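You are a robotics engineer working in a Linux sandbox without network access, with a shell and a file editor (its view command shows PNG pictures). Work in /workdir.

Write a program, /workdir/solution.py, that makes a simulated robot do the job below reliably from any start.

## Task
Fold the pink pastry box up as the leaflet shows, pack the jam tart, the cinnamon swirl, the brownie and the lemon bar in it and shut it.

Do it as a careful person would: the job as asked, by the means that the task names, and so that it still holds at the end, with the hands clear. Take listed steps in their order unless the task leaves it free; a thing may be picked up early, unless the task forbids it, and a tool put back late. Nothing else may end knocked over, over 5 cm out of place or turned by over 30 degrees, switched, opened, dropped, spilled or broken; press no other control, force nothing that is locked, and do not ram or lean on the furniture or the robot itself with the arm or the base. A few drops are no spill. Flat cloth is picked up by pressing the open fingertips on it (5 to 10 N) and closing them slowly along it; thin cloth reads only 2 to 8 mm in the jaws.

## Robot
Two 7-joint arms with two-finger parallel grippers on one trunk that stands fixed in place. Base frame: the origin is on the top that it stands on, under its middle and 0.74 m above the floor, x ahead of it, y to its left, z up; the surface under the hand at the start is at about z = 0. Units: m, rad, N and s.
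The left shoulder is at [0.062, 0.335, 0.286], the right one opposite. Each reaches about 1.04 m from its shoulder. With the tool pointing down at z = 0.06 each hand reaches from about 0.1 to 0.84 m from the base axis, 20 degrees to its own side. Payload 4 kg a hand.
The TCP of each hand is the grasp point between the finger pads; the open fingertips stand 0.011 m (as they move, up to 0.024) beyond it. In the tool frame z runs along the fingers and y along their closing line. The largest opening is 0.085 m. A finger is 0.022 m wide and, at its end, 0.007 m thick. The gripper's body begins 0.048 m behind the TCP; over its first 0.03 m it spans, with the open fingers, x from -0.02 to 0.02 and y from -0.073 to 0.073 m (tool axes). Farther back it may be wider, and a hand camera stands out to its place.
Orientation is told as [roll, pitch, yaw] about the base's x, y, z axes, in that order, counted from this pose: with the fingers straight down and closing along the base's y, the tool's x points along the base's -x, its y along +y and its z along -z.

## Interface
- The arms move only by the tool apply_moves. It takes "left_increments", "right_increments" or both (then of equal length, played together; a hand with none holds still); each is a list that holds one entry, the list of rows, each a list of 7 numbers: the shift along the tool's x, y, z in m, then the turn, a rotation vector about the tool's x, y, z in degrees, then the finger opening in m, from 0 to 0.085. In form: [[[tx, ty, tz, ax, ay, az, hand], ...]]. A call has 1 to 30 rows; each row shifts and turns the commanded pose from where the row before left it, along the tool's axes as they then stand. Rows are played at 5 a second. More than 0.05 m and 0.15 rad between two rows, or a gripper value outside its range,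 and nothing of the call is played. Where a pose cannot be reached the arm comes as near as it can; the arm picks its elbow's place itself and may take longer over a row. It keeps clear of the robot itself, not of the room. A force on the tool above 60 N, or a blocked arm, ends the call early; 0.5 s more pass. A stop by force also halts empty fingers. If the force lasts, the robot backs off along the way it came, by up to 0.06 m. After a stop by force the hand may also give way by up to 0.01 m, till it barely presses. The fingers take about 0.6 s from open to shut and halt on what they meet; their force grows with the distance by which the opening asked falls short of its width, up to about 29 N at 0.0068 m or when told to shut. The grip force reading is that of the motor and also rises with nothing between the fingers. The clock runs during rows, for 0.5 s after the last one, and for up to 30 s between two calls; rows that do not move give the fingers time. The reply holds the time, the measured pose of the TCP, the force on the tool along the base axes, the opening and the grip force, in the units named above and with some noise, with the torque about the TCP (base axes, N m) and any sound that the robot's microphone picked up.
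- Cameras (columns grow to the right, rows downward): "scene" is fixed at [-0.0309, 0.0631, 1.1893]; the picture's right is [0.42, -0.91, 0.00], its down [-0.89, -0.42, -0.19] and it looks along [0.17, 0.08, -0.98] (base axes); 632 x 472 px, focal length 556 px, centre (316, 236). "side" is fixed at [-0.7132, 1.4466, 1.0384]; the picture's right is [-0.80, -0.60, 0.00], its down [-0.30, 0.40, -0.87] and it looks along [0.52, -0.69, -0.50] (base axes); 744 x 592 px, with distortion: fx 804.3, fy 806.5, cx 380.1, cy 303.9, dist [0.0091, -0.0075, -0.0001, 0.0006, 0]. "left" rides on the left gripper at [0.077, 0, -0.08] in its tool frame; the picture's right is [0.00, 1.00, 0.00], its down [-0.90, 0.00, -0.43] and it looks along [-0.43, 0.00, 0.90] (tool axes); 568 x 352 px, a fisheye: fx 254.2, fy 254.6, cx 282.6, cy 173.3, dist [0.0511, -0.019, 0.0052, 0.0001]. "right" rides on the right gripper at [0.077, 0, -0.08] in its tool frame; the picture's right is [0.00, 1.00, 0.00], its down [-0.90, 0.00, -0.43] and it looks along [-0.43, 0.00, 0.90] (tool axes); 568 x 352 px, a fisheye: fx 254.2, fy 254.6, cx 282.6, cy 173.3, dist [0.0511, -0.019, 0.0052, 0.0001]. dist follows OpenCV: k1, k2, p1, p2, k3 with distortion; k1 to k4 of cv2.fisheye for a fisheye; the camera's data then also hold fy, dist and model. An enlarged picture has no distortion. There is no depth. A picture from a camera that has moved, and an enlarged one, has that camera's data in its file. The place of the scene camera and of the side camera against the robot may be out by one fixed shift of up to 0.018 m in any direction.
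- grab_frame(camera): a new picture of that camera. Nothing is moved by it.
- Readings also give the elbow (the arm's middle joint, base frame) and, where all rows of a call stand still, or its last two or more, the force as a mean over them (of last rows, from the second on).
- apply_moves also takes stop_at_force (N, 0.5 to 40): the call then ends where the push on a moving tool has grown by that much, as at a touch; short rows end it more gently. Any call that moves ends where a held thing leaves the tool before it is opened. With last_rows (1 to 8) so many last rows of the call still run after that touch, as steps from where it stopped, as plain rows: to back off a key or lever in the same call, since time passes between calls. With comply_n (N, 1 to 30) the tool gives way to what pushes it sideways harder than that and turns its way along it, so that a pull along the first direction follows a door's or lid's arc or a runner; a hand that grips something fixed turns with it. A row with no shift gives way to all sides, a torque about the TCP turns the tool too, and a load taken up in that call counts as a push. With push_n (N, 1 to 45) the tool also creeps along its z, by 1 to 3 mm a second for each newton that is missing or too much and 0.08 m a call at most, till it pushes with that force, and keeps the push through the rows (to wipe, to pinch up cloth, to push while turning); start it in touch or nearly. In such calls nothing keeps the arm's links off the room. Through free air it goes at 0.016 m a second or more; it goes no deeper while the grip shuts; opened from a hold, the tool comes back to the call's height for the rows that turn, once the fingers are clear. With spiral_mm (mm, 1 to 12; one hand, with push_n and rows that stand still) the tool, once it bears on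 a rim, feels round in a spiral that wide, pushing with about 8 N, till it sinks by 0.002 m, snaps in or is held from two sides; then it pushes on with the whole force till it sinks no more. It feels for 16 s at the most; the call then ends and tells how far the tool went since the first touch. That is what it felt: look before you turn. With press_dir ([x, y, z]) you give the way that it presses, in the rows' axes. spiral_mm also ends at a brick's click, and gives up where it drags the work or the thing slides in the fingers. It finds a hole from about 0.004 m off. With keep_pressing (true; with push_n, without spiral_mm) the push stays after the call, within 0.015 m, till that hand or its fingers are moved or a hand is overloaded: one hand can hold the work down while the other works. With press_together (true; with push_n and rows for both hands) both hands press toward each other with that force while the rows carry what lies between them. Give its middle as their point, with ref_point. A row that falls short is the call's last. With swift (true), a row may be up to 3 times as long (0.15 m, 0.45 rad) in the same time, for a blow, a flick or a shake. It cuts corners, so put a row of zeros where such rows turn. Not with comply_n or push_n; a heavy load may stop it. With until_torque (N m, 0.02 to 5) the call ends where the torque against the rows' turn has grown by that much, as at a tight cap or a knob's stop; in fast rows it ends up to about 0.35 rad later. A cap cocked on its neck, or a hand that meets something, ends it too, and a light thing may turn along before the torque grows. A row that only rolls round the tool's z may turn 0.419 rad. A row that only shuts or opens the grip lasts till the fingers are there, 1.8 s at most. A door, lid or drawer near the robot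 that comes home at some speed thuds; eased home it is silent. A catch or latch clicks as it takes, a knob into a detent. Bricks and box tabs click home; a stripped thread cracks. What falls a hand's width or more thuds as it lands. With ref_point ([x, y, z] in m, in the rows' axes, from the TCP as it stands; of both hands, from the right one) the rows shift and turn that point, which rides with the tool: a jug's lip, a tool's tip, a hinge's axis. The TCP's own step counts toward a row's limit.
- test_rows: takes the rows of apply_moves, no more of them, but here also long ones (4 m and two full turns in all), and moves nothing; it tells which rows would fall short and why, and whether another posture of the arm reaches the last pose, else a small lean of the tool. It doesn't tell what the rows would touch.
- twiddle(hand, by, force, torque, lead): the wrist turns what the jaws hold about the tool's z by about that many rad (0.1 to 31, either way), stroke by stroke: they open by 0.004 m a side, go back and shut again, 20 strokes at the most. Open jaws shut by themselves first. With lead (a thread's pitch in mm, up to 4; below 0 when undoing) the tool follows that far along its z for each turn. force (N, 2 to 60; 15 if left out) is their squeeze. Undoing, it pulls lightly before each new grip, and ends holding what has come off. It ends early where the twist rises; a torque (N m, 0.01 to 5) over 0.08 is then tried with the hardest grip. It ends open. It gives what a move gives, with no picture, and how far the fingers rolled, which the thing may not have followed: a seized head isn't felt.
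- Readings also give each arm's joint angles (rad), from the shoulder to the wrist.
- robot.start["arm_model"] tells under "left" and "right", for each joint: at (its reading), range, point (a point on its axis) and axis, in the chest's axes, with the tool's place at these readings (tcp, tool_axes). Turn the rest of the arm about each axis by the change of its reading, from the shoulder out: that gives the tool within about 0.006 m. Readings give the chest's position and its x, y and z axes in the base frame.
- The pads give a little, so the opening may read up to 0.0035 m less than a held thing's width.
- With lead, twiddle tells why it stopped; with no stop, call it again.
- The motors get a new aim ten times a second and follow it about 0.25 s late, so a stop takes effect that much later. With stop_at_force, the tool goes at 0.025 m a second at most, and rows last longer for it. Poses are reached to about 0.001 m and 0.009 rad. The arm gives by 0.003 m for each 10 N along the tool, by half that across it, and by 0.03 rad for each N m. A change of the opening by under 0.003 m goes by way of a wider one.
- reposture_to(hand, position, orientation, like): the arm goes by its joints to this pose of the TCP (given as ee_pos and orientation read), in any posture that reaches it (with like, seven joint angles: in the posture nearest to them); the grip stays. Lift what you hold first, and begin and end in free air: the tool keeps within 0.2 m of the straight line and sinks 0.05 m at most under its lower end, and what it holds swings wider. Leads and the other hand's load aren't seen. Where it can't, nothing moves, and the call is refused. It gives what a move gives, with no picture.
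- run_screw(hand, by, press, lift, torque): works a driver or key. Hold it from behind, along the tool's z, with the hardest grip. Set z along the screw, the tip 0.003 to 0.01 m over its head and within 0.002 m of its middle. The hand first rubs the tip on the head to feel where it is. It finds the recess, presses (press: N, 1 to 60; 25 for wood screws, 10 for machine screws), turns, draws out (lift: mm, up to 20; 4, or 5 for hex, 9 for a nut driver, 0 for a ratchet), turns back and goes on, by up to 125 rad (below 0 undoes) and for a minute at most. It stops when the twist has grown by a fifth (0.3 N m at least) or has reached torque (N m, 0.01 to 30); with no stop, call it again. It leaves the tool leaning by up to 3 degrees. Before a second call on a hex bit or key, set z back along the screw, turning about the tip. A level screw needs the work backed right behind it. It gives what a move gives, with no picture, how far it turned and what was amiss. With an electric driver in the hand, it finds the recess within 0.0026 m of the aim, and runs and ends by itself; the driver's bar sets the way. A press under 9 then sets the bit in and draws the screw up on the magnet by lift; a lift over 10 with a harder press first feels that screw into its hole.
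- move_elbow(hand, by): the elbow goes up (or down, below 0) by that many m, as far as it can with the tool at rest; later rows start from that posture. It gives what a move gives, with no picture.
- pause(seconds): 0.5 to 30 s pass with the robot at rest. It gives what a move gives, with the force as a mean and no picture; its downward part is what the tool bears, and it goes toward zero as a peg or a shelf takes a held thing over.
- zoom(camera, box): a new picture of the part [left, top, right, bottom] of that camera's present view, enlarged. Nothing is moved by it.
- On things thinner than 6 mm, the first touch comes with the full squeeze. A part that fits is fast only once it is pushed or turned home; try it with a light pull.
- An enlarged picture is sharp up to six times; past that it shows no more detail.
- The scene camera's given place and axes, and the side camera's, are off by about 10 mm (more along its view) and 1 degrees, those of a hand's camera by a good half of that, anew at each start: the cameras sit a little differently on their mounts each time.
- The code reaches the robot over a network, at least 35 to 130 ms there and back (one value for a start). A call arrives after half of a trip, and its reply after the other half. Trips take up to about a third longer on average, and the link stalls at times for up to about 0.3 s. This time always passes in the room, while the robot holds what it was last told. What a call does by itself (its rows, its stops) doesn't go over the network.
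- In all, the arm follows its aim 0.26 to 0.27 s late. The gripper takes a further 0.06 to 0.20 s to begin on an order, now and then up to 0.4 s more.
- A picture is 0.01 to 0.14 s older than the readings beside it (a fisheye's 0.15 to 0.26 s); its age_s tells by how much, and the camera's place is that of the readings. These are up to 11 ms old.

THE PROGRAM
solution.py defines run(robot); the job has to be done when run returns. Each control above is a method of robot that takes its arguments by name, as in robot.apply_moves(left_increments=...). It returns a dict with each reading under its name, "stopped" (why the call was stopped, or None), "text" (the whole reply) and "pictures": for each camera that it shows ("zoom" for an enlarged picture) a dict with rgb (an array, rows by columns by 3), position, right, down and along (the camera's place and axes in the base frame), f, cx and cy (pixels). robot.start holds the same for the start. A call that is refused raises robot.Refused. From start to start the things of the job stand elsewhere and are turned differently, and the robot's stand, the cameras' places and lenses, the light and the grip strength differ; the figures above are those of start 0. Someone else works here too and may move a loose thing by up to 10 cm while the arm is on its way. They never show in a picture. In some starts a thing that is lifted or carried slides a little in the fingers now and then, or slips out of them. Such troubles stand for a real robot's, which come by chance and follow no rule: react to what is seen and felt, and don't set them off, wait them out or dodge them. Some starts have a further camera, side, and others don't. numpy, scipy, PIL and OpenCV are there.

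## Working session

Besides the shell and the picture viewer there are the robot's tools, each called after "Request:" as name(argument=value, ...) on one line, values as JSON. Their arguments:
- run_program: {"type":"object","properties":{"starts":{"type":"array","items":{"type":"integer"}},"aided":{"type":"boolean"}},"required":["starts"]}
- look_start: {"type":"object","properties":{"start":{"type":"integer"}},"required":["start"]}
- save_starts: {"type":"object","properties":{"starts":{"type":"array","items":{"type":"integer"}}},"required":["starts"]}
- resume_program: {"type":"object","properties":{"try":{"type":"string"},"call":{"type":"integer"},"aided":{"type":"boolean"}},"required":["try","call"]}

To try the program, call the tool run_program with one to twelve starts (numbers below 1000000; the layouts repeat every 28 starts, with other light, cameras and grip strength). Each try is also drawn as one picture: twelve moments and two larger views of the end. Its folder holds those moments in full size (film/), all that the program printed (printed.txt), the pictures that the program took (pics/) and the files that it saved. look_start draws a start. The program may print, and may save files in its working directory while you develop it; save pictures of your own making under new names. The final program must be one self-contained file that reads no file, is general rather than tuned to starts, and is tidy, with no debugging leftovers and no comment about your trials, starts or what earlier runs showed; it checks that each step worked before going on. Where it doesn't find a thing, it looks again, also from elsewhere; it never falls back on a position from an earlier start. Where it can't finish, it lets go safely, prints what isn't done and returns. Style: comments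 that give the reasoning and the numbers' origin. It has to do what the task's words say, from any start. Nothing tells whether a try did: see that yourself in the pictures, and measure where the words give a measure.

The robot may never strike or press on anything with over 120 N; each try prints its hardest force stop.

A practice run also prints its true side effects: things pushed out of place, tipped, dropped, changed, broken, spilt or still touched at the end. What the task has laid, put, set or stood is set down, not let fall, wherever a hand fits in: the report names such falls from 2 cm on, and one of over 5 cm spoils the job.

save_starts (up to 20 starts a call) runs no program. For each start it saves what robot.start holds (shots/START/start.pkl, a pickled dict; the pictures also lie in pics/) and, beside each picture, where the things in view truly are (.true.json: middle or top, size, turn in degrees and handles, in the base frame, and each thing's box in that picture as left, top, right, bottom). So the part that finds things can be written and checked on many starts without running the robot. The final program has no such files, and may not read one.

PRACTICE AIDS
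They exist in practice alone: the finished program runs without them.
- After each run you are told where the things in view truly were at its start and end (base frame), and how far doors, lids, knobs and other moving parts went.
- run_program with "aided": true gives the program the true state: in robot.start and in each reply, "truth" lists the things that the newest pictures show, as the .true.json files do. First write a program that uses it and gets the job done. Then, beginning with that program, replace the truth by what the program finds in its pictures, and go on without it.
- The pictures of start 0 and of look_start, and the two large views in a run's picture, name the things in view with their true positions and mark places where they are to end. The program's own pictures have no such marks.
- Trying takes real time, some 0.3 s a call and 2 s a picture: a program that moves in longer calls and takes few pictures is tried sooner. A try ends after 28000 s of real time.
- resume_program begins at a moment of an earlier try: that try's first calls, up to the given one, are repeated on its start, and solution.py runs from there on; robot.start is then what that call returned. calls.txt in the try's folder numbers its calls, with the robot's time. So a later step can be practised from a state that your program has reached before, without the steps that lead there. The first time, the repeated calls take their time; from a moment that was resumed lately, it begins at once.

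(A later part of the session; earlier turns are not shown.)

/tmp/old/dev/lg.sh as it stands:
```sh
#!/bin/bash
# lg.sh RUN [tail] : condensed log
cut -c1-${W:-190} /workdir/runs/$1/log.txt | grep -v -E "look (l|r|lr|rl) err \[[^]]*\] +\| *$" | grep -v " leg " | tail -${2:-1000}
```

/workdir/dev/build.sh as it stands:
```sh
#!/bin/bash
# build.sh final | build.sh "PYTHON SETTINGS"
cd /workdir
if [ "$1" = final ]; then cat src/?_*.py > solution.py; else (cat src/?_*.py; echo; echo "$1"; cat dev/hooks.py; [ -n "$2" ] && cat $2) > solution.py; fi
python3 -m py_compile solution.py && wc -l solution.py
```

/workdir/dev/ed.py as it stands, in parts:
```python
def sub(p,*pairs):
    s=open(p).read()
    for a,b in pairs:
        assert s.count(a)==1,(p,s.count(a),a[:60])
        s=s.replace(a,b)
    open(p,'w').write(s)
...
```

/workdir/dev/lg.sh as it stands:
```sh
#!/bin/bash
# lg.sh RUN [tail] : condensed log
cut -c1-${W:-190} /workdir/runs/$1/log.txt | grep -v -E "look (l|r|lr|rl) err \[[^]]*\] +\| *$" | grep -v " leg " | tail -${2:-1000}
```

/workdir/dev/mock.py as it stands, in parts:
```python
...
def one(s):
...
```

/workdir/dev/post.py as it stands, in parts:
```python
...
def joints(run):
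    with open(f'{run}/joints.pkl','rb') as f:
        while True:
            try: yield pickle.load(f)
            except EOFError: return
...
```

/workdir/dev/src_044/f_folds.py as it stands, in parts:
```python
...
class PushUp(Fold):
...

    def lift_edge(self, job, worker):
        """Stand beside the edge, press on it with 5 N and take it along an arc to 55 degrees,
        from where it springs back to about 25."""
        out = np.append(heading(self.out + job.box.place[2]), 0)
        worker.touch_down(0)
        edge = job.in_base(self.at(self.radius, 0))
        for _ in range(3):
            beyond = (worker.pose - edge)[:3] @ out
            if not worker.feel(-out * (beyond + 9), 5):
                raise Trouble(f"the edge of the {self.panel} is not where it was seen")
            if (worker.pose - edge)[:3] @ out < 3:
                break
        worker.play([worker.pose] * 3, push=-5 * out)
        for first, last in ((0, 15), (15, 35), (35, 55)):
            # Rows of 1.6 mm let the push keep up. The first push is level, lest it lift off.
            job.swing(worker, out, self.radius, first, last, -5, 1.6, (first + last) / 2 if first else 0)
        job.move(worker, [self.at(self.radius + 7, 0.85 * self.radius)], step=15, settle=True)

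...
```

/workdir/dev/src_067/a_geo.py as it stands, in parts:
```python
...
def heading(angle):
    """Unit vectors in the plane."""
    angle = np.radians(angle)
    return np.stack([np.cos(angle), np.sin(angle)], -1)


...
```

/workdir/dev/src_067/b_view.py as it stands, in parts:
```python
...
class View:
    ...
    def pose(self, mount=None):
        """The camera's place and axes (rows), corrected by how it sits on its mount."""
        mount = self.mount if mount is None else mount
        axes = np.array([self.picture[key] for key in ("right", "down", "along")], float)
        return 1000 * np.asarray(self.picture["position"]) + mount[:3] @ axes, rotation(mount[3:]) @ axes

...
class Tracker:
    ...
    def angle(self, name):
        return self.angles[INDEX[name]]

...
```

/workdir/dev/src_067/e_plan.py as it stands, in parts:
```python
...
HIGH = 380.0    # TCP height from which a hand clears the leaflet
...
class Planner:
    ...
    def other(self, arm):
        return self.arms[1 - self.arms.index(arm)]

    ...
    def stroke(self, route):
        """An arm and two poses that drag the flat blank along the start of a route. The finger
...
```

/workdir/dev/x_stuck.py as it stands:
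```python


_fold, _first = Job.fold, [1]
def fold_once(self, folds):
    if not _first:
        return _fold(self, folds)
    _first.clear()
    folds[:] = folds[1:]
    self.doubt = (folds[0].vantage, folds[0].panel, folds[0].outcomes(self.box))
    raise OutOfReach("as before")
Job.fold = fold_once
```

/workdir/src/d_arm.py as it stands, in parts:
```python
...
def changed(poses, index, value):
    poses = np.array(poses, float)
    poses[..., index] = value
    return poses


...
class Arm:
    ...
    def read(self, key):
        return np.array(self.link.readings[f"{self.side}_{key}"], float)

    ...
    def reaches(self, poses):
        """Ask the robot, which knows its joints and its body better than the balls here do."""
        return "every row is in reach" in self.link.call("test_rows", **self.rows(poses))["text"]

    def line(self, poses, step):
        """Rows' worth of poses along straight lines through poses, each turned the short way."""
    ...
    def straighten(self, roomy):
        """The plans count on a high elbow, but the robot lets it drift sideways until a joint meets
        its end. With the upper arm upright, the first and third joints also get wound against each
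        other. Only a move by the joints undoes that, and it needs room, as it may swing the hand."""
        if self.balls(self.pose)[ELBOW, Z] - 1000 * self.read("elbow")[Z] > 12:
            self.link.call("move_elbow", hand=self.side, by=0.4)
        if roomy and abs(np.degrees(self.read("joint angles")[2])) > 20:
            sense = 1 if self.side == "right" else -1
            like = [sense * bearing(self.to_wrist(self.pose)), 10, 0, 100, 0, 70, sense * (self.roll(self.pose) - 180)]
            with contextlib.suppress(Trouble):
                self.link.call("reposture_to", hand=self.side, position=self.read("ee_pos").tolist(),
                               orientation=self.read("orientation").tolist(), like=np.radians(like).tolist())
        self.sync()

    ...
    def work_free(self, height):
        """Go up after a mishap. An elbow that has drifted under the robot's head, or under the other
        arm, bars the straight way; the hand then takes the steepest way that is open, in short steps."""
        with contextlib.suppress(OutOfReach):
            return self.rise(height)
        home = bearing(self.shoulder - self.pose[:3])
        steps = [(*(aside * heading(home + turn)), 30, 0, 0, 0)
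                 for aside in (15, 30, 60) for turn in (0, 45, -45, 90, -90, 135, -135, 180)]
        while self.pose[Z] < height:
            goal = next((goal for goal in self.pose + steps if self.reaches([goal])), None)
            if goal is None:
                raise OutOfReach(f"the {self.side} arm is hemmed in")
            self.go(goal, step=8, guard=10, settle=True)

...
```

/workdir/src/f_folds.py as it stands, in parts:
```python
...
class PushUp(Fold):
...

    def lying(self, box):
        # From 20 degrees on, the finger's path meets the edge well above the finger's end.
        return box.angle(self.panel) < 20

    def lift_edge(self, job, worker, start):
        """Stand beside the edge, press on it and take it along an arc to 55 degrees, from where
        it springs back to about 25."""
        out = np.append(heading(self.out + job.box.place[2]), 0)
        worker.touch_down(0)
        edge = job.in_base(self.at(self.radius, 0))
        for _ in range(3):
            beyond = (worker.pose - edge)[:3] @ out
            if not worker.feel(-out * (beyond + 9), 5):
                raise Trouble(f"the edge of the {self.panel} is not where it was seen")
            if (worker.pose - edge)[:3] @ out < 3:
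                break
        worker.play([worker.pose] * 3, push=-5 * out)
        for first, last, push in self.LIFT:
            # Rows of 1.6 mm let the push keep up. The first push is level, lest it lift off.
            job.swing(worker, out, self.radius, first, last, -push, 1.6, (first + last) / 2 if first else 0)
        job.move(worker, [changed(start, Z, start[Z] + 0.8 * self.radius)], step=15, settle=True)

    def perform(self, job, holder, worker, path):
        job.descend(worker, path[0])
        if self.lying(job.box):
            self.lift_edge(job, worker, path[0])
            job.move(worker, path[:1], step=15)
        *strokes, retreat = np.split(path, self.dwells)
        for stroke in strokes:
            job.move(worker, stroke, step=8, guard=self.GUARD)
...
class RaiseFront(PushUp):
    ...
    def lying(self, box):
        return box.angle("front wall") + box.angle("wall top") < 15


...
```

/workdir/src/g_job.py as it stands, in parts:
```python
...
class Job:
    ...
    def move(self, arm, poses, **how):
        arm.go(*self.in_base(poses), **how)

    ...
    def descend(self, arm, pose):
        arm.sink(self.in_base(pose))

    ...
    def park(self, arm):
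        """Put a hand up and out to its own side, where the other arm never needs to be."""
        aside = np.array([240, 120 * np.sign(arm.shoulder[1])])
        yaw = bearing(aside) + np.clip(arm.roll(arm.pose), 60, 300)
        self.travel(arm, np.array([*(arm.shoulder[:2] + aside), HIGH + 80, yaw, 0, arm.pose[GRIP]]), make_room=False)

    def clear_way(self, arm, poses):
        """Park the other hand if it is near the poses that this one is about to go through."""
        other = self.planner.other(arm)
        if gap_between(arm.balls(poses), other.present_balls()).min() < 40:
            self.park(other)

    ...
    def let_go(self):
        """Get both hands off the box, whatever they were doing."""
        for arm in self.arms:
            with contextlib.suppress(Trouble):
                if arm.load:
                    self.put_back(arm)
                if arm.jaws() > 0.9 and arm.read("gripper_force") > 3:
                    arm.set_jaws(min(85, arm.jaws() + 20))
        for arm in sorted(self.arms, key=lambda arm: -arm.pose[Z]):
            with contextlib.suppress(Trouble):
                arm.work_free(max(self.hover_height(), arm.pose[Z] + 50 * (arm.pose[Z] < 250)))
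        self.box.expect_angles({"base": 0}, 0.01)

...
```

```bash
cd /workdir && python3 - <<'E'
exec(open('dev/ed.py').read())
sub('src/d_arm.py',
('''        steps = [(*(aside * heading(home + turn)), 30, 0, 0, 0)
                 for aside in (15, 30, 60) for turn in (0, 45, -45, 90, -90, 135, -135, 180)]
        while self.pose[Z] < height:
            goal = next((goal for goal in self.pose + steps if self.reaches([goal])), None)
''','''        steps = [(0, 0, 40, 0, 0, 0)]
        steps += [(*(aside * heading(home + turn)), up, 0, 0, 0) for aside, up in 40 * heading(np.array([60, 35, 10]))
                  for turn in (0, 45, -45, 90, -90, 135, -135, 180)]
        while self.pose[Z] < height:
            goal = next((goal for goal in self.pose + steps if self.reaches(self.line([goal], 8))), None)
'''))
E
dev/build.sh 'TRIES=3;STOP_AFTER="front ears";RESUME=("069_start312",133,"front ears")' dev/x_stuck.py
```

```text
2451 solution.py
```

Request:
resume_program(try="069_start312", call=133, aided=true)

```text
start 312: the program ran to its end; ended at 355 s after 28 calls; force stops 0; side effects: none; picture: runs/073_start312/film.png
truly, at the start (base frame, m): pink pastry box middle [0.197, 0.054, 0.001], turned -91.0 degrees; jam tart middle [0.215, -0.234, 0.017], turned -68.0 degrees; pink pastry box inside top [0.198, 0.054, 0.002], turned -91.0 degrees; cinnamon swirl middle [0.25, -0.31, 0.017], turned -28.0 degrees; brownie middle [0.302, -0.2, 0.017], turned -60.0 degrees; lemon bar middle [0.336, -0.276, 0.017], turned -148.0 degrees; pink pastry box right lid wing middle [0.384, -0.047, 0.001], turned to 0.0 degrees (shut 90.0, open 0.0); pink pastry box lid flap middle [0.468, 0.05, 0.001], turned to 0.0 degrees (shut 90.0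, open 0.0); pink pastry box lid middle [0.382, 0.051, 0.001], turned to 0.0 degrees (shut 90.0, open 0.0); pink pastry box right back ear middle [0.289, -0.055, 0.001], turned to 0.0 degrees (shut 90.0, open 0.0); pink pastry box back wall middle [0.291, 0.053, 0.001], turned to -0.0 degrees (shut 90.0, open 0.0); pink pastry box left lid wing middle [0.386, 0.149, 0.001], turned to 0.0 degrees (shut 90.0, open 0.0); serving slate middle [0.275, -0.255, 0.004], turned -68.0 degrees; pink pastry box right side middle [0.196, -0.054, 0.001], turned to -0.0 degrees (shut 90.0, open 0.0); pink pastry box left back ear middle [0.292, 0.16, 0.001], turned to 0.0 degrees (shut 90.0, open 0.0); pink pastry box left side middle [0.198, 0.162, 0.001], turned to -0.0 degrees (shut 90.0, open 0.0)
truly, at the end (base frame, m): pink pastry box middle [0.279, 0.08, 0.001], turned 10.0 degrees; jam tart middle [0.215, -0.234, 0.017], turned -68.0 degrees; pink pastry box inside top [0.279, 0.081, 0.002], turned 10.0 degrees; cinnamon swirl middle [0.25, -0.31, 0.017], turned -28.0 degrees; brownie middle [0.302, -0.2, 0.017], turned -60.0 degrees; lemon bar middle [0.336, -0.276, 0.017], turned -148.0 degrees; pink pastry box left front ear middle [0.234, 0.004, 0.033], turned to 84.7 degrees (shut 90.0, open 0.0); pink pastry box inner wall middle [0.305, -0.071, 0.001], turned to -0.0 degrees (shut 90.0, open 0.0); pink pastry box wall top middle [0.3, -0.042, 0.001], turned to -0.0 degrees (shut 90.0, open 0.0); pink pastry box left side middle [0.195, 0.065, 0.028], turned to 79.5 degrees (shut 90.0, open 0.0); pink pastry box front wall middle [0.295, -0.013, 0.001], turned to 0.0 degrees (shut 90.0, open 0.0); pink pastry box right front ear middle [0.344, 0.022, 0.03], turned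 to 83.3 degrees (shut 90.0, open 0.0); serving slate middle [0.275, -0.255, 0.004], turned -68.0 degrees; pink pastry box right side middle [0.361, 0.094, 0.028], turned to 86.0 degrees (shut 90.0, open 0.0); pink pastry box left back ear middle [0.176, 0.157, 0.027], turned to -5.9 degrees (shut 90.0, open 0.0); pink pastry box back wall middle [0.263, 0.173, 0.001], turned to 0.1 degrees (shut 90.0, open 0.0)
truly, parts that move: pink pastry box right lid wing turns from 90 (shut) to 0 (open) degrees: 0 at the start, 0 to 0 on the way, 0 at the end; pink pastry box lid flap turns from 90 (shut) to 0 (open) degrees: 0 at the start, 0 to 0 on the way, 0 at the end; pink pastry box lid turns from 90 (shut) to 0 (open) degrees: 0 at the start, 0 to 0 on the way, 0 at the end; pink pastry box right back ear turns from 90 (shut) to 0 (open) degrees: 0 at the start, -0.2 to 0 on the way, -0.2 at the end; pink pastry box back wall turns from 90 (shut) to 0 (open) degrees: -0 at the start, -0 to 0.1 on the way, 0.1 at the end; pink pastry box left lid wing turns from 90 (shut) to 0 (open) degrees: 0 at the start, 0 to 0 on the way, 0 at the end; pink pastry box right side turns from 90 (shut) to 0 (open) degrees: -0 at the start, -0 to 86 on the way, 86 at the end; pink pastry box left back ear turns from 90 (shut) to 0 (open) degrees: 0 at the start, -5.9 to 0 on the way, -5.9 at the end
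```

```bash
cd /workdir && dev/lg.sh 073_start312 30 | cut -c1-170; cut -c1-200 runs/073_start312/verbose.txt
```

```text
[322 #133] == fold in the front ears real 2
[322 #133] PRINT While trying to fold in the front ears: as before.
[325 #135]    TXT right hand out of reach, approached as far as the arm can: row 1 (row 1: the arm would meet the robot's body; short by 0.038 m and 0.0 rad)
[325 #136]    TEST right hand would fall short: row 1, 2, 3, 4, 5, 6 (row 1: the arm would meet the robot's body; short by 0.007 m and 0.0 rad; another posture of the arm
[325 #137]    TEST right hand would fall short: row 1 (row 1: the arm would meet the robot's body; short by 0.005 m and 0.0 rad; another posture of the arm reaches the la
[340 #146]    TXT right hand out of reach, approached as far as the arm can: row 1 (row 1: the arm would meet the robot's body; short by 0.011 m and 0.035 rad)
[340 #146] PRINT While trying to fold in the front ears: the right arm fell short.
[342 #148]    TXT right hand out of reach, approached as far as the arm can: row 1 (row 1: the arm would meet the robot's body; short by 0.022 m and 0.0 rad)
[342 #149]    TEST right hand would fall short: row 1, 4, 5 (row 1: the arm would meet the robot's body; short by 0.008 m and 0.0 rad; another posture of the arm reaches 
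[350 #155]    TXT right hand out of reach, approached as far as the arm can: row 1 (row 1: the arm would meet the robot's body; short by 0.009 m and 0.035 rad)
[350 #155] PRINT While trying to fold in the front ears: the right arm fell short.
[352 #157] PRINT Not done: fold in the front ears; raise the front wall; lock the inner wall; fold in the back ears; get hold of the lid; raise the back wall; fold the li
[354 #159] END real 20
[354 #159] Rs=86 Ls=80 Rfe=83 Lfe=85 Lbe=-6 {'brownie': ([-26.0, -280.0, 17.0], 0), 'lemon bar': ([-6.0, -360.0, 17.0], 0), 'cinnamon swirl': ([-96.0, -379.0, 17.0], 0), 
#134 324 rise l [ 47.7  50.  169.7] F [-0.7  0.  -0.1] g 0.1/18 Rs=86 Ls=80 Rfe=83 Lfe=85 Lbe=-6  | [317 137 194] q [ 38  10   1 118   0  51 -47]
#135 325 rise r [-110.   -93.9   12.9] F [ 0.7 -0.   0.6] g 0.0/18   | [182 -32  36] q [ -66  -43 -124  134  113  -27 -175]
#139 328 work_free r [-106.5 -113.4   47.5] F [ 0.5  0.3 -0.5] g 0.0/18   | [189 -51  71] q [ -59  -42 -110  135  118  -35 -175]
#141 331 work_free r [-106.2 -114.    87.8] F [ 0.8 -0.2  0.6] g 0.0/18   | [189 -52 111] q [ -51  -48  -91  133  122  -51 -175]
#143 333 work_free r [-105.7 -113.6  127.2] F [-0.5  0.3 -0.3] g 0.0/18   | [190 -51 151] q [ -47  -52  -79  129  127  -62 -175]
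#144 336 travel l [ 87.2 365.1 434.6] F [-0.3  0.6  0.4] g 0.1/18   | [302 455 459] q [  8  -7  30  84   3 102 -52]
#145 339 park l [ 87.2 365.2 434.8] F [ 1.   0.4 -0.7] g 0.1/18   | [302 455 459] q [-25  -5   3  83   0 102 -47]
#146 340 travel r [-104.5 -134.2  143.4] F [-0.7  0.1 -0.5] g 0.0/18   | [195 -71 167] q [ -48  -53  -72  129  128  -68 -175]
#147 341 rise l [ 87.2 365.4 434.9] F [ 0.   0.  -0.2] g 0.1/18   | [302 455 459] q [-25  -5   3  83   0 102 -47]
#148 342 rise r [-104.2 -134.1  146.8] F [-0.2 -0.9 -0.3] g 0.0/17   | [195 -71 170] q [ -48  -53  -71  129  129  -68 -175]
#151 344 work_free r [-116.3 -151.   180.8] F [0.5 0.7 0.9] g 0.0/18   | [186 -89 204] q [ -47  -57  -59  128  132  -79 -171]
#153 347 work_free r [-116.  -151.1  220.5] F [-0.1  0.4 -0.1] g 0.0/18   | [186 -89 244] q [ -46  -56  -54  123  136  -85 -172]
#154 348 travel l [ 88.1 365.1 435.2] F [-0.2  0.4  0.2] g 0.1/18   | [302 455 459] q [-25  -5   3  83   0 101 -47]
#155 350 travel r [-113.6 -170.6  231.6] F [-0.1  0.2  0. ] g 0.0/18   | [ 192 -108  255] q [ -47  -54  -52  122  139  -85 -175]
#156 351 rise l [ 87.7 365.2 435.5] F [-0.2 -0.4  0.1] g 0.1/18   | [302 455 460] q [-25  -5   3  83   0 102 -47]
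#157 352 rise r [-114.  -170.5  231.6] F [ 0.1 -0.6  1.2] g 0.0/18   | [ 192 -108  255] q [ -47  -54  -52  122  139  -85 -175]
#158 353 rise l [ 87.7 365.2 435.4] F [-0.5 -0.1  0.6] g 0.1/18   | [302 455 459] q [-25  -5   3  83   0 102 -47]
#159 354 rise r [-114.  -170.5  231.6] F [0.4 0.1 1. ] g 0.0/18   | [ 192 -108  255] q [ -47  -54  -52  122  139  -85 -175]
```

```bash
cd /workdir && python3 - <<'E'
exec(open('dev/ed.py').read())
sub('src/d_arm.py',
('''        its end. With the upper arm upright, the first and third joints also get wound against each
        other. Only a move by the joints undoes that, and it needs room, as it may swing the hand."""''',
'''        its end. The first and third joints also get wound against each other, and the wrist flips.
        Only a move by the joints undoes that, and it needs room, as it may swing the hand."""'''),
('''        if roomy and abs(np.degrees(self.read("joint angles")[2])) > 20:
''','''        joints = np.degrees(self.read("joint angles"))
        if roomy and (abs(joints[2]) > 20 or joints[5] < 0):
'''))
sub('src/g_job.py',
('''    def clear_way(self, arm, poses):
''','''    def untangle(self):
        """Park both hands. An arm that is too twisted even for that is first straightened where it is."""
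        for arm in self.arms:
            try:
                self.park(arm)
            except OutOfReach:
                arm.work_free(HIGH)
                arm.straighten(roomy=True)
                self.park(arm)

    def clear_way(self, arm, poses):
'''),
('''                    for arm in self.arms:
                        self.park(arm)
                if lost:''','''                    self.untangle()
                if lost:'''))
E
dev/build.sh 'TRIES=3;STOP_AFTER="front ears";RESUME=("069_start312",133,"front ears")' dev/x_stuck.py
```

```text
2461 solution.py
```

Request:
resume_program(try="069_start312", call=133, aided=true)

```text
start 312: the program ran to its end; ended at 384 s after 37 calls; force stops 0; side effects: none; picture: runs/074_start312/film.png
truly, at the start (base frame, m): pink pastry box middle [0.197, 0.054, 0.001], turned -91.0 degrees; jam tart middle [0.215, -0.234, 0.017], turned -68.0 degrees; pink pastry box inside top [0.198, 0.054, 0.002], turned -91.0 degrees; cinnamon swirl middle [0.25, -0.31, 0.017], turned -28.0 degrees; brownie middle [0.302, -0.2, 0.017], turned -60.0 degrees; lemon bar middle [0.336, -0.276, 0.017], turned -148.0 degrees; pink pastry box right lid wing middle [0.384, -0.047, 0.001], turned to 0.0 degrees (shut 90.0, open 0.0); pink pastry box lid flap middle [0.468, 0.05, 0.001], turned to 0.0 degrees (shut 90.0, open 0.0); pink pastry box lid middle [0.382, 0.051, 0.001], turned to 0.0 degrees (shut 90.0, open 0.0); pink pastry box right back ear middle [0.289, -0.055, 0.001], turned to 0.0 degrees (shut 90.0, open 0.0); pink pastry box back wall middle [0.291, 0.053, 0.001], turned to -0.0 degrees (shut 90.0, open 0.0); pink pastry box left lid wing middle [0.386, 0.149, 0.001], turned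 to 0.0 degrees (shut 90.0, open 0.0); serving slate middle [0.275, -0.255, 0.004], turned -68.0 degrees; pink pastry box right side middle [0.196, -0.054, 0.001], turned to -0.0 degrees (shut 90.0, open 0.0); pink pastry box left back ear middle [0.292, 0.16, 0.001], turned to 0.0 degrees (shut 90.0, open 0.0); pink pastry box left side middle [0.198, 0.162, 0.001], turned to -0.0 degrees (shut 90.0, open 0.0)
truly, at the end (base frame, m): pink pastry box middle [0.279, 0.08, 0.001], turned 10.0 degrees; jam tart middle [0.215, -0.234, 0.017], turned -68.0 degrees; pink pastry box inside top [0.279, 0.081, 0.002], turned 10.0 degrees; cinnamon swirl middle [0.25, -0.31, 0.017], turned -28.0 degrees; brownie middle [0.302, -0.2, 0.017], turned -60.0 degrees; lemon bar middle [0.336, -0.276, 0.017], turned -148.0 degrees; pink pastry box left side middle [0.195, 0.065, 0.028], turned to 79.5 degrees (shut 90.0, open 0.0); pink pastry box left back ear middle [0.176, 0.157, 0.027], turned to -5.9 degrees (shut 90.0, open 0.0); pink pastry box left front ear middle [0.234, 0.004, 0.033], turned to 84.7 degrees (shut 90.0, open 0.0); pink pastry box back wall middle [0.263, 0.173, 0.001], turned to 0.1 degrees (shut 90.0, open 0.0); pink pastry box right side middle [0.361, 0.094, 0.028], turned to 86.0 degrees (shut 90.0, open 0.0); pink pastry box right front ear middle [0.344, 0.022, 0.03], turned to 83.3 degrees (shut 90.0, open 0.0); pink pastry box right back ear middle [0.345, 0.186, 0.028], turned to -0.2 degrees (shut 90.0, open 0.0); pink pastry box front wall middle [0.295, -0.013, 0.001], turned to 0.0 degrees (shut 90.0, open 0.0); pink pastry box left lid wing middle [0.151, 0.249, 0.001], turned to 0.1 degrees (shut 90.0, open 0.0); pink pastry box lid middle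 [0.248, 0.262, 0.001], turned to -0.1 degrees (shut 90.0, open 0.0)
truly, parts that move: pink pastry box right lid wing turns from 90 (shut) to 0 (open) degrees: 0 at the start, 0 to 0 on the way, 0 at the end; pink pastry box lid flap turns from 90 (shut) to 0 (open) degrees: 0 at the start, 0 to 0 on the way, 0 at the end; pink pastry box lid turns from 90 (shut) to 0 (open) degrees: 0 at the start, -0.1 to 0 on the way, -0.1 at the end; pink pastry box right back ear turns from 90 (shut) to 0 (open) degrees: 0 at the start, -0.2 to 0 on the way, -0.2 at the end; pink pastry box back wall turns from 90 (shut) to 0 (open) degrees: -0 at the start, -0 to 0.1 on the way, 0.1 at the end; pink pastry box left lid wing turns from 90 (shut) to 0 (open) degrees: 0 at the start, 0 to 0.1 on the way, 0.1 at the end; pink pastry box right side turns from 90 (shut) to 0 (open) degrees: -0 at the start, -0 to 86 on the way, 86 at the end; pink pastry box left back ear turns from 90 (shut) to 0 (open) degrees: 0 at the start, -5.9 to 0 on the way, -5.9 at the end
```

```bash
cd /workdir && dev/lg.sh 074_start312 30 | cut -c1-170; cut -c1-200 runs/074_start312/verbose.txt | sed 's/F \[.*|/|/'
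```

```text
[322 #133] == fold in the front ears real 3
[322 #133] PRINT While trying to fold in the front ears: as before.
[325 #135]    TXT right hand out of reach, approached as far as the arm can: row 1 (row 1: the arm would meet the robot's body; short by 0.038 m and 0.0 rad)
[325 #136]    TEST right hand would fall short: row 1, 2, 3, 4, 5, 6 (row 1: the arm would meet the robot's body; short by 0.007 m and 0.0 rad; another posture of the arm
[325 #137]    TEST right hand would fall short: row 1 (row 1: the arm would meet the robot's body; short by 0.005 m and 0.0 rad; another posture of the arm reaches the la
[340 #146]    TXT right hand out of reach, approached as far as the arm can: row 1 (row 1: the arm would meet the robot's body; short by 0.013 m and 0.035 rad)
[340 #147]    TXT right hand out of reach, approached as far as the arm can: row 1 (row 1: the arm would meet the robot's body; short by 0.038 m and 0.0 rad)
[340 #148]    TEST right hand would fall short: row 1, 4, 5 (row 1: the arm would meet the robot's body; short by 0.008 m and 0.0 rad; another posture of the arm reaches 
[381 #166]   INSPECT l err [-0.4  0.5  0. ] | Rs=86 Ls=80 Rfe=83 Lfe=85 Lbe=-6 | 
[381 #166] PRINT Not done: fold in the front ears; raise the front wall; lock the inner wall; fold in the back ears; get hold of the lid; raise the back wall; fold the li
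[384 #168] END real 40
[384 #168] Rs=86 Ls=80 Rfe=83 Lfe=85 Lbe=-6 {'brownie': ([-26.0, -280.0, 17.0], 0), 'lemon bar': ([-6.0, -360.0, 17.0], 0), 'cinnamon swirl': ([-96.0, -379.0, 17.0], 0), 
#134 324 rise l [ 47.9  49.9 170. ] | [317 137 194] q [ 38  10   1 118   0  51 -47]
#135 325 rise r [-110.   -93.9   12.9] | [182 -32  36] q [ -66  -43 -124  134  113  -27 -175]
#139 328 work_free r [-106.1 -113.3   48.4] | [189 -51  72] q [ -60  -42 -110  135  119  -34 -175]
#141 331 work_free r [-106.2 -114.4   87.9] | [189 -52 111] q [ -51  -48  -91  133  122  -51 -175]
#143 333 work_free r [-106.1 -112.9  128. ] | [189 -50 152] q [ -47  -52  -79  128  127  -63 -175]
#144 336 travel l [ 87.4 365.5 434.1] | [302 455 458] q [  8  -6  30  84   3 102 -52]
#145 339 park l [ 87.5 365.  434.6] | [302 455 459] q [-25  -5   3  83   0 102 -47]
#146 340 travel r [-104.2 -133.1  143.2] | [195 -70 167] q [ -48  -53  -72  129  128  -68 -175]
#147 340 rise r [-104.4 -133.3  146.9] | [195 -70 170] q [ -48  -53  -71  129  129  -68 -175]
#150 343 work_free r [-114.7 -148.8  181.4] | [187 -87 205] q [ -47  -57  -59  127  132  -79 -171]
#152 346 work_free r [-115.3 -149.6  220.6] | [187 -88 244] q [ -46  -55  -55  122  137  -84 -173]
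#154 349 work_free r [-115.3 -149.8  261.2] | [187 -88 285] q [ -46  -53  -50  117  140  -89 -174]
#156 352 work_free r [-115.3 -150.2  299.9] | [187 -88 323] q [ -46  -52  -47  111  142  -95 -174]
#158 354 work_free r [-115.5 -150.   339.7] | [186 -88 363] q [ -47  -50  -44  105  143 -101 -174]
#160 357 work_free r [-114.7 -148.9  380.1] | [187 -87 404] q [ -49  -48  -42   97  145 -106 -175]
#161 358 attempt r [-114.7 -148.9  380.1] | [187 -87 404] q [ -49  -48  -42   97  145 -106 -175]
#162 369 attempt r [-114.9 -148.9  380.5] | [187 -87 404] q [ 64  -9  -8  98   9  87 -67]
#163 373 travel r [ -69.5 -529.8  435.5] | [ 303 -454  460] q [ 28  -9  45  84   7 102 -79]
#164 376 park r [ -69.5 -529.6  435.1] | [ 302 -454  459] q [-24  -5   3  83   0 102 -70]
#165 381 travel l [-61.6  32.5 155.3] | [213 101 179] q [ 20   9 -40 126   8  47  -5]
#167 383 rise r [ -69.5 -529.6  435.3] | [ 302 -454  459] q [-24  -5   3  83   0 102 -70]
#168 384 rise l [-62.2  32.2 206.1] | [212 101 230] q [ 17   3 -41 120   2  58   1]
```

```bash
cd /workdir && python3 - <<'E'
exec(open('dev/ed.py').read())
sub('src/f_folds.py',
('''    def lift_edge(self, job, worker, start):
        """Stand beside the edge, press on it and take it along an arc to 55 degrees, from where
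        it springs back to about 25."""''','''    def lift_edge(self, job, worker):
        """Stand beside the edge, press on it and take it along an arc to 55 degrees."""'''),
('''        job.move(worker, [changed(start, Z, start[Z] + 0.8 * self.radius)], step=15, settle=True)

    def perform(self, job, holder, worker, path):
        job.descend(worker, path[0])
        if self.lying(job.box):
            self.lift_edge(job, worker, path[0])
            job.move(worker, path[:1], step=15)
        *strokes, retreat = np.split(path, self.dwells)
''','''
    def join_stroke(self, job, worker, stroke):
        """Get from the lifted edge to the first stroke, and return what is left of that. Let go,
        the panel springs back to about 25 degrees."""
        job.move(worker, [changed(stroke[0], Z, stroke[0, Z] + 0.8 * self.radius)], step=15, settle=True)
        job.move(worker, stroke[:1], step=15)
        return stroke

    def perform(self, job, holder, worker, path):
        *strokes, retreat = np.split(path, self.dwells)
        job.descend(worker, path[0])
        if self.lying(job.box):
            self.lift_edge(job, worker)
            strokes[0] = self.join_stroke(job, worker, strokes[0])
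'''),
('''    def lying(self, box):
        return box.angle("front wall") + box.angle("wall top") < 15
''','''    def lying(self, box):
        return sum(map(box.angle, self.result)) < 32

    def join_stroke(self, job, worker, stroke):
        # Three creases in a row spring back so far that a new push would jam, and buckle the inner one.
        return stroke[4:]
'''))
E
(dev/mockall.sh > /tmp/mockall.txt 2>&1 &) ; sleep 2; cat dev/mockall.sh; nproc; dev/build.sh 'TRIES=3;STOP_AFTER="lock"'
```

```text
#!/bin/bash
cd /workdir
OMP_NUM_THREADS=1 python3 dev/mock.py $(seq 0 2 27) > /tmp/m0.txt 2>&1 &
OMP_NUM_THREADS=1 python3 dev/mock.py $(seq 1 2 27) > /tmp/m1.txt 2>&1
wait
cat /tmp/m0.txt /tmp/m1.txt | tr '\n' ' ' | sed -E "s/--- /\n/g; s/The box is folded, packed and shut./OK/g; s/'rows': [0-9]+, 'calls': [0-9]+, 'pics': [0-9]+, //g; s/ +/ /g; s/shove[^]]*\][^]]*\][^]]*\] [-0-9.]*/shove/g; s/rescue[^)]*\)[^)]*\)\)/rescue/g" | sort -n | cut -c1-330
2
2459 solution.py
```

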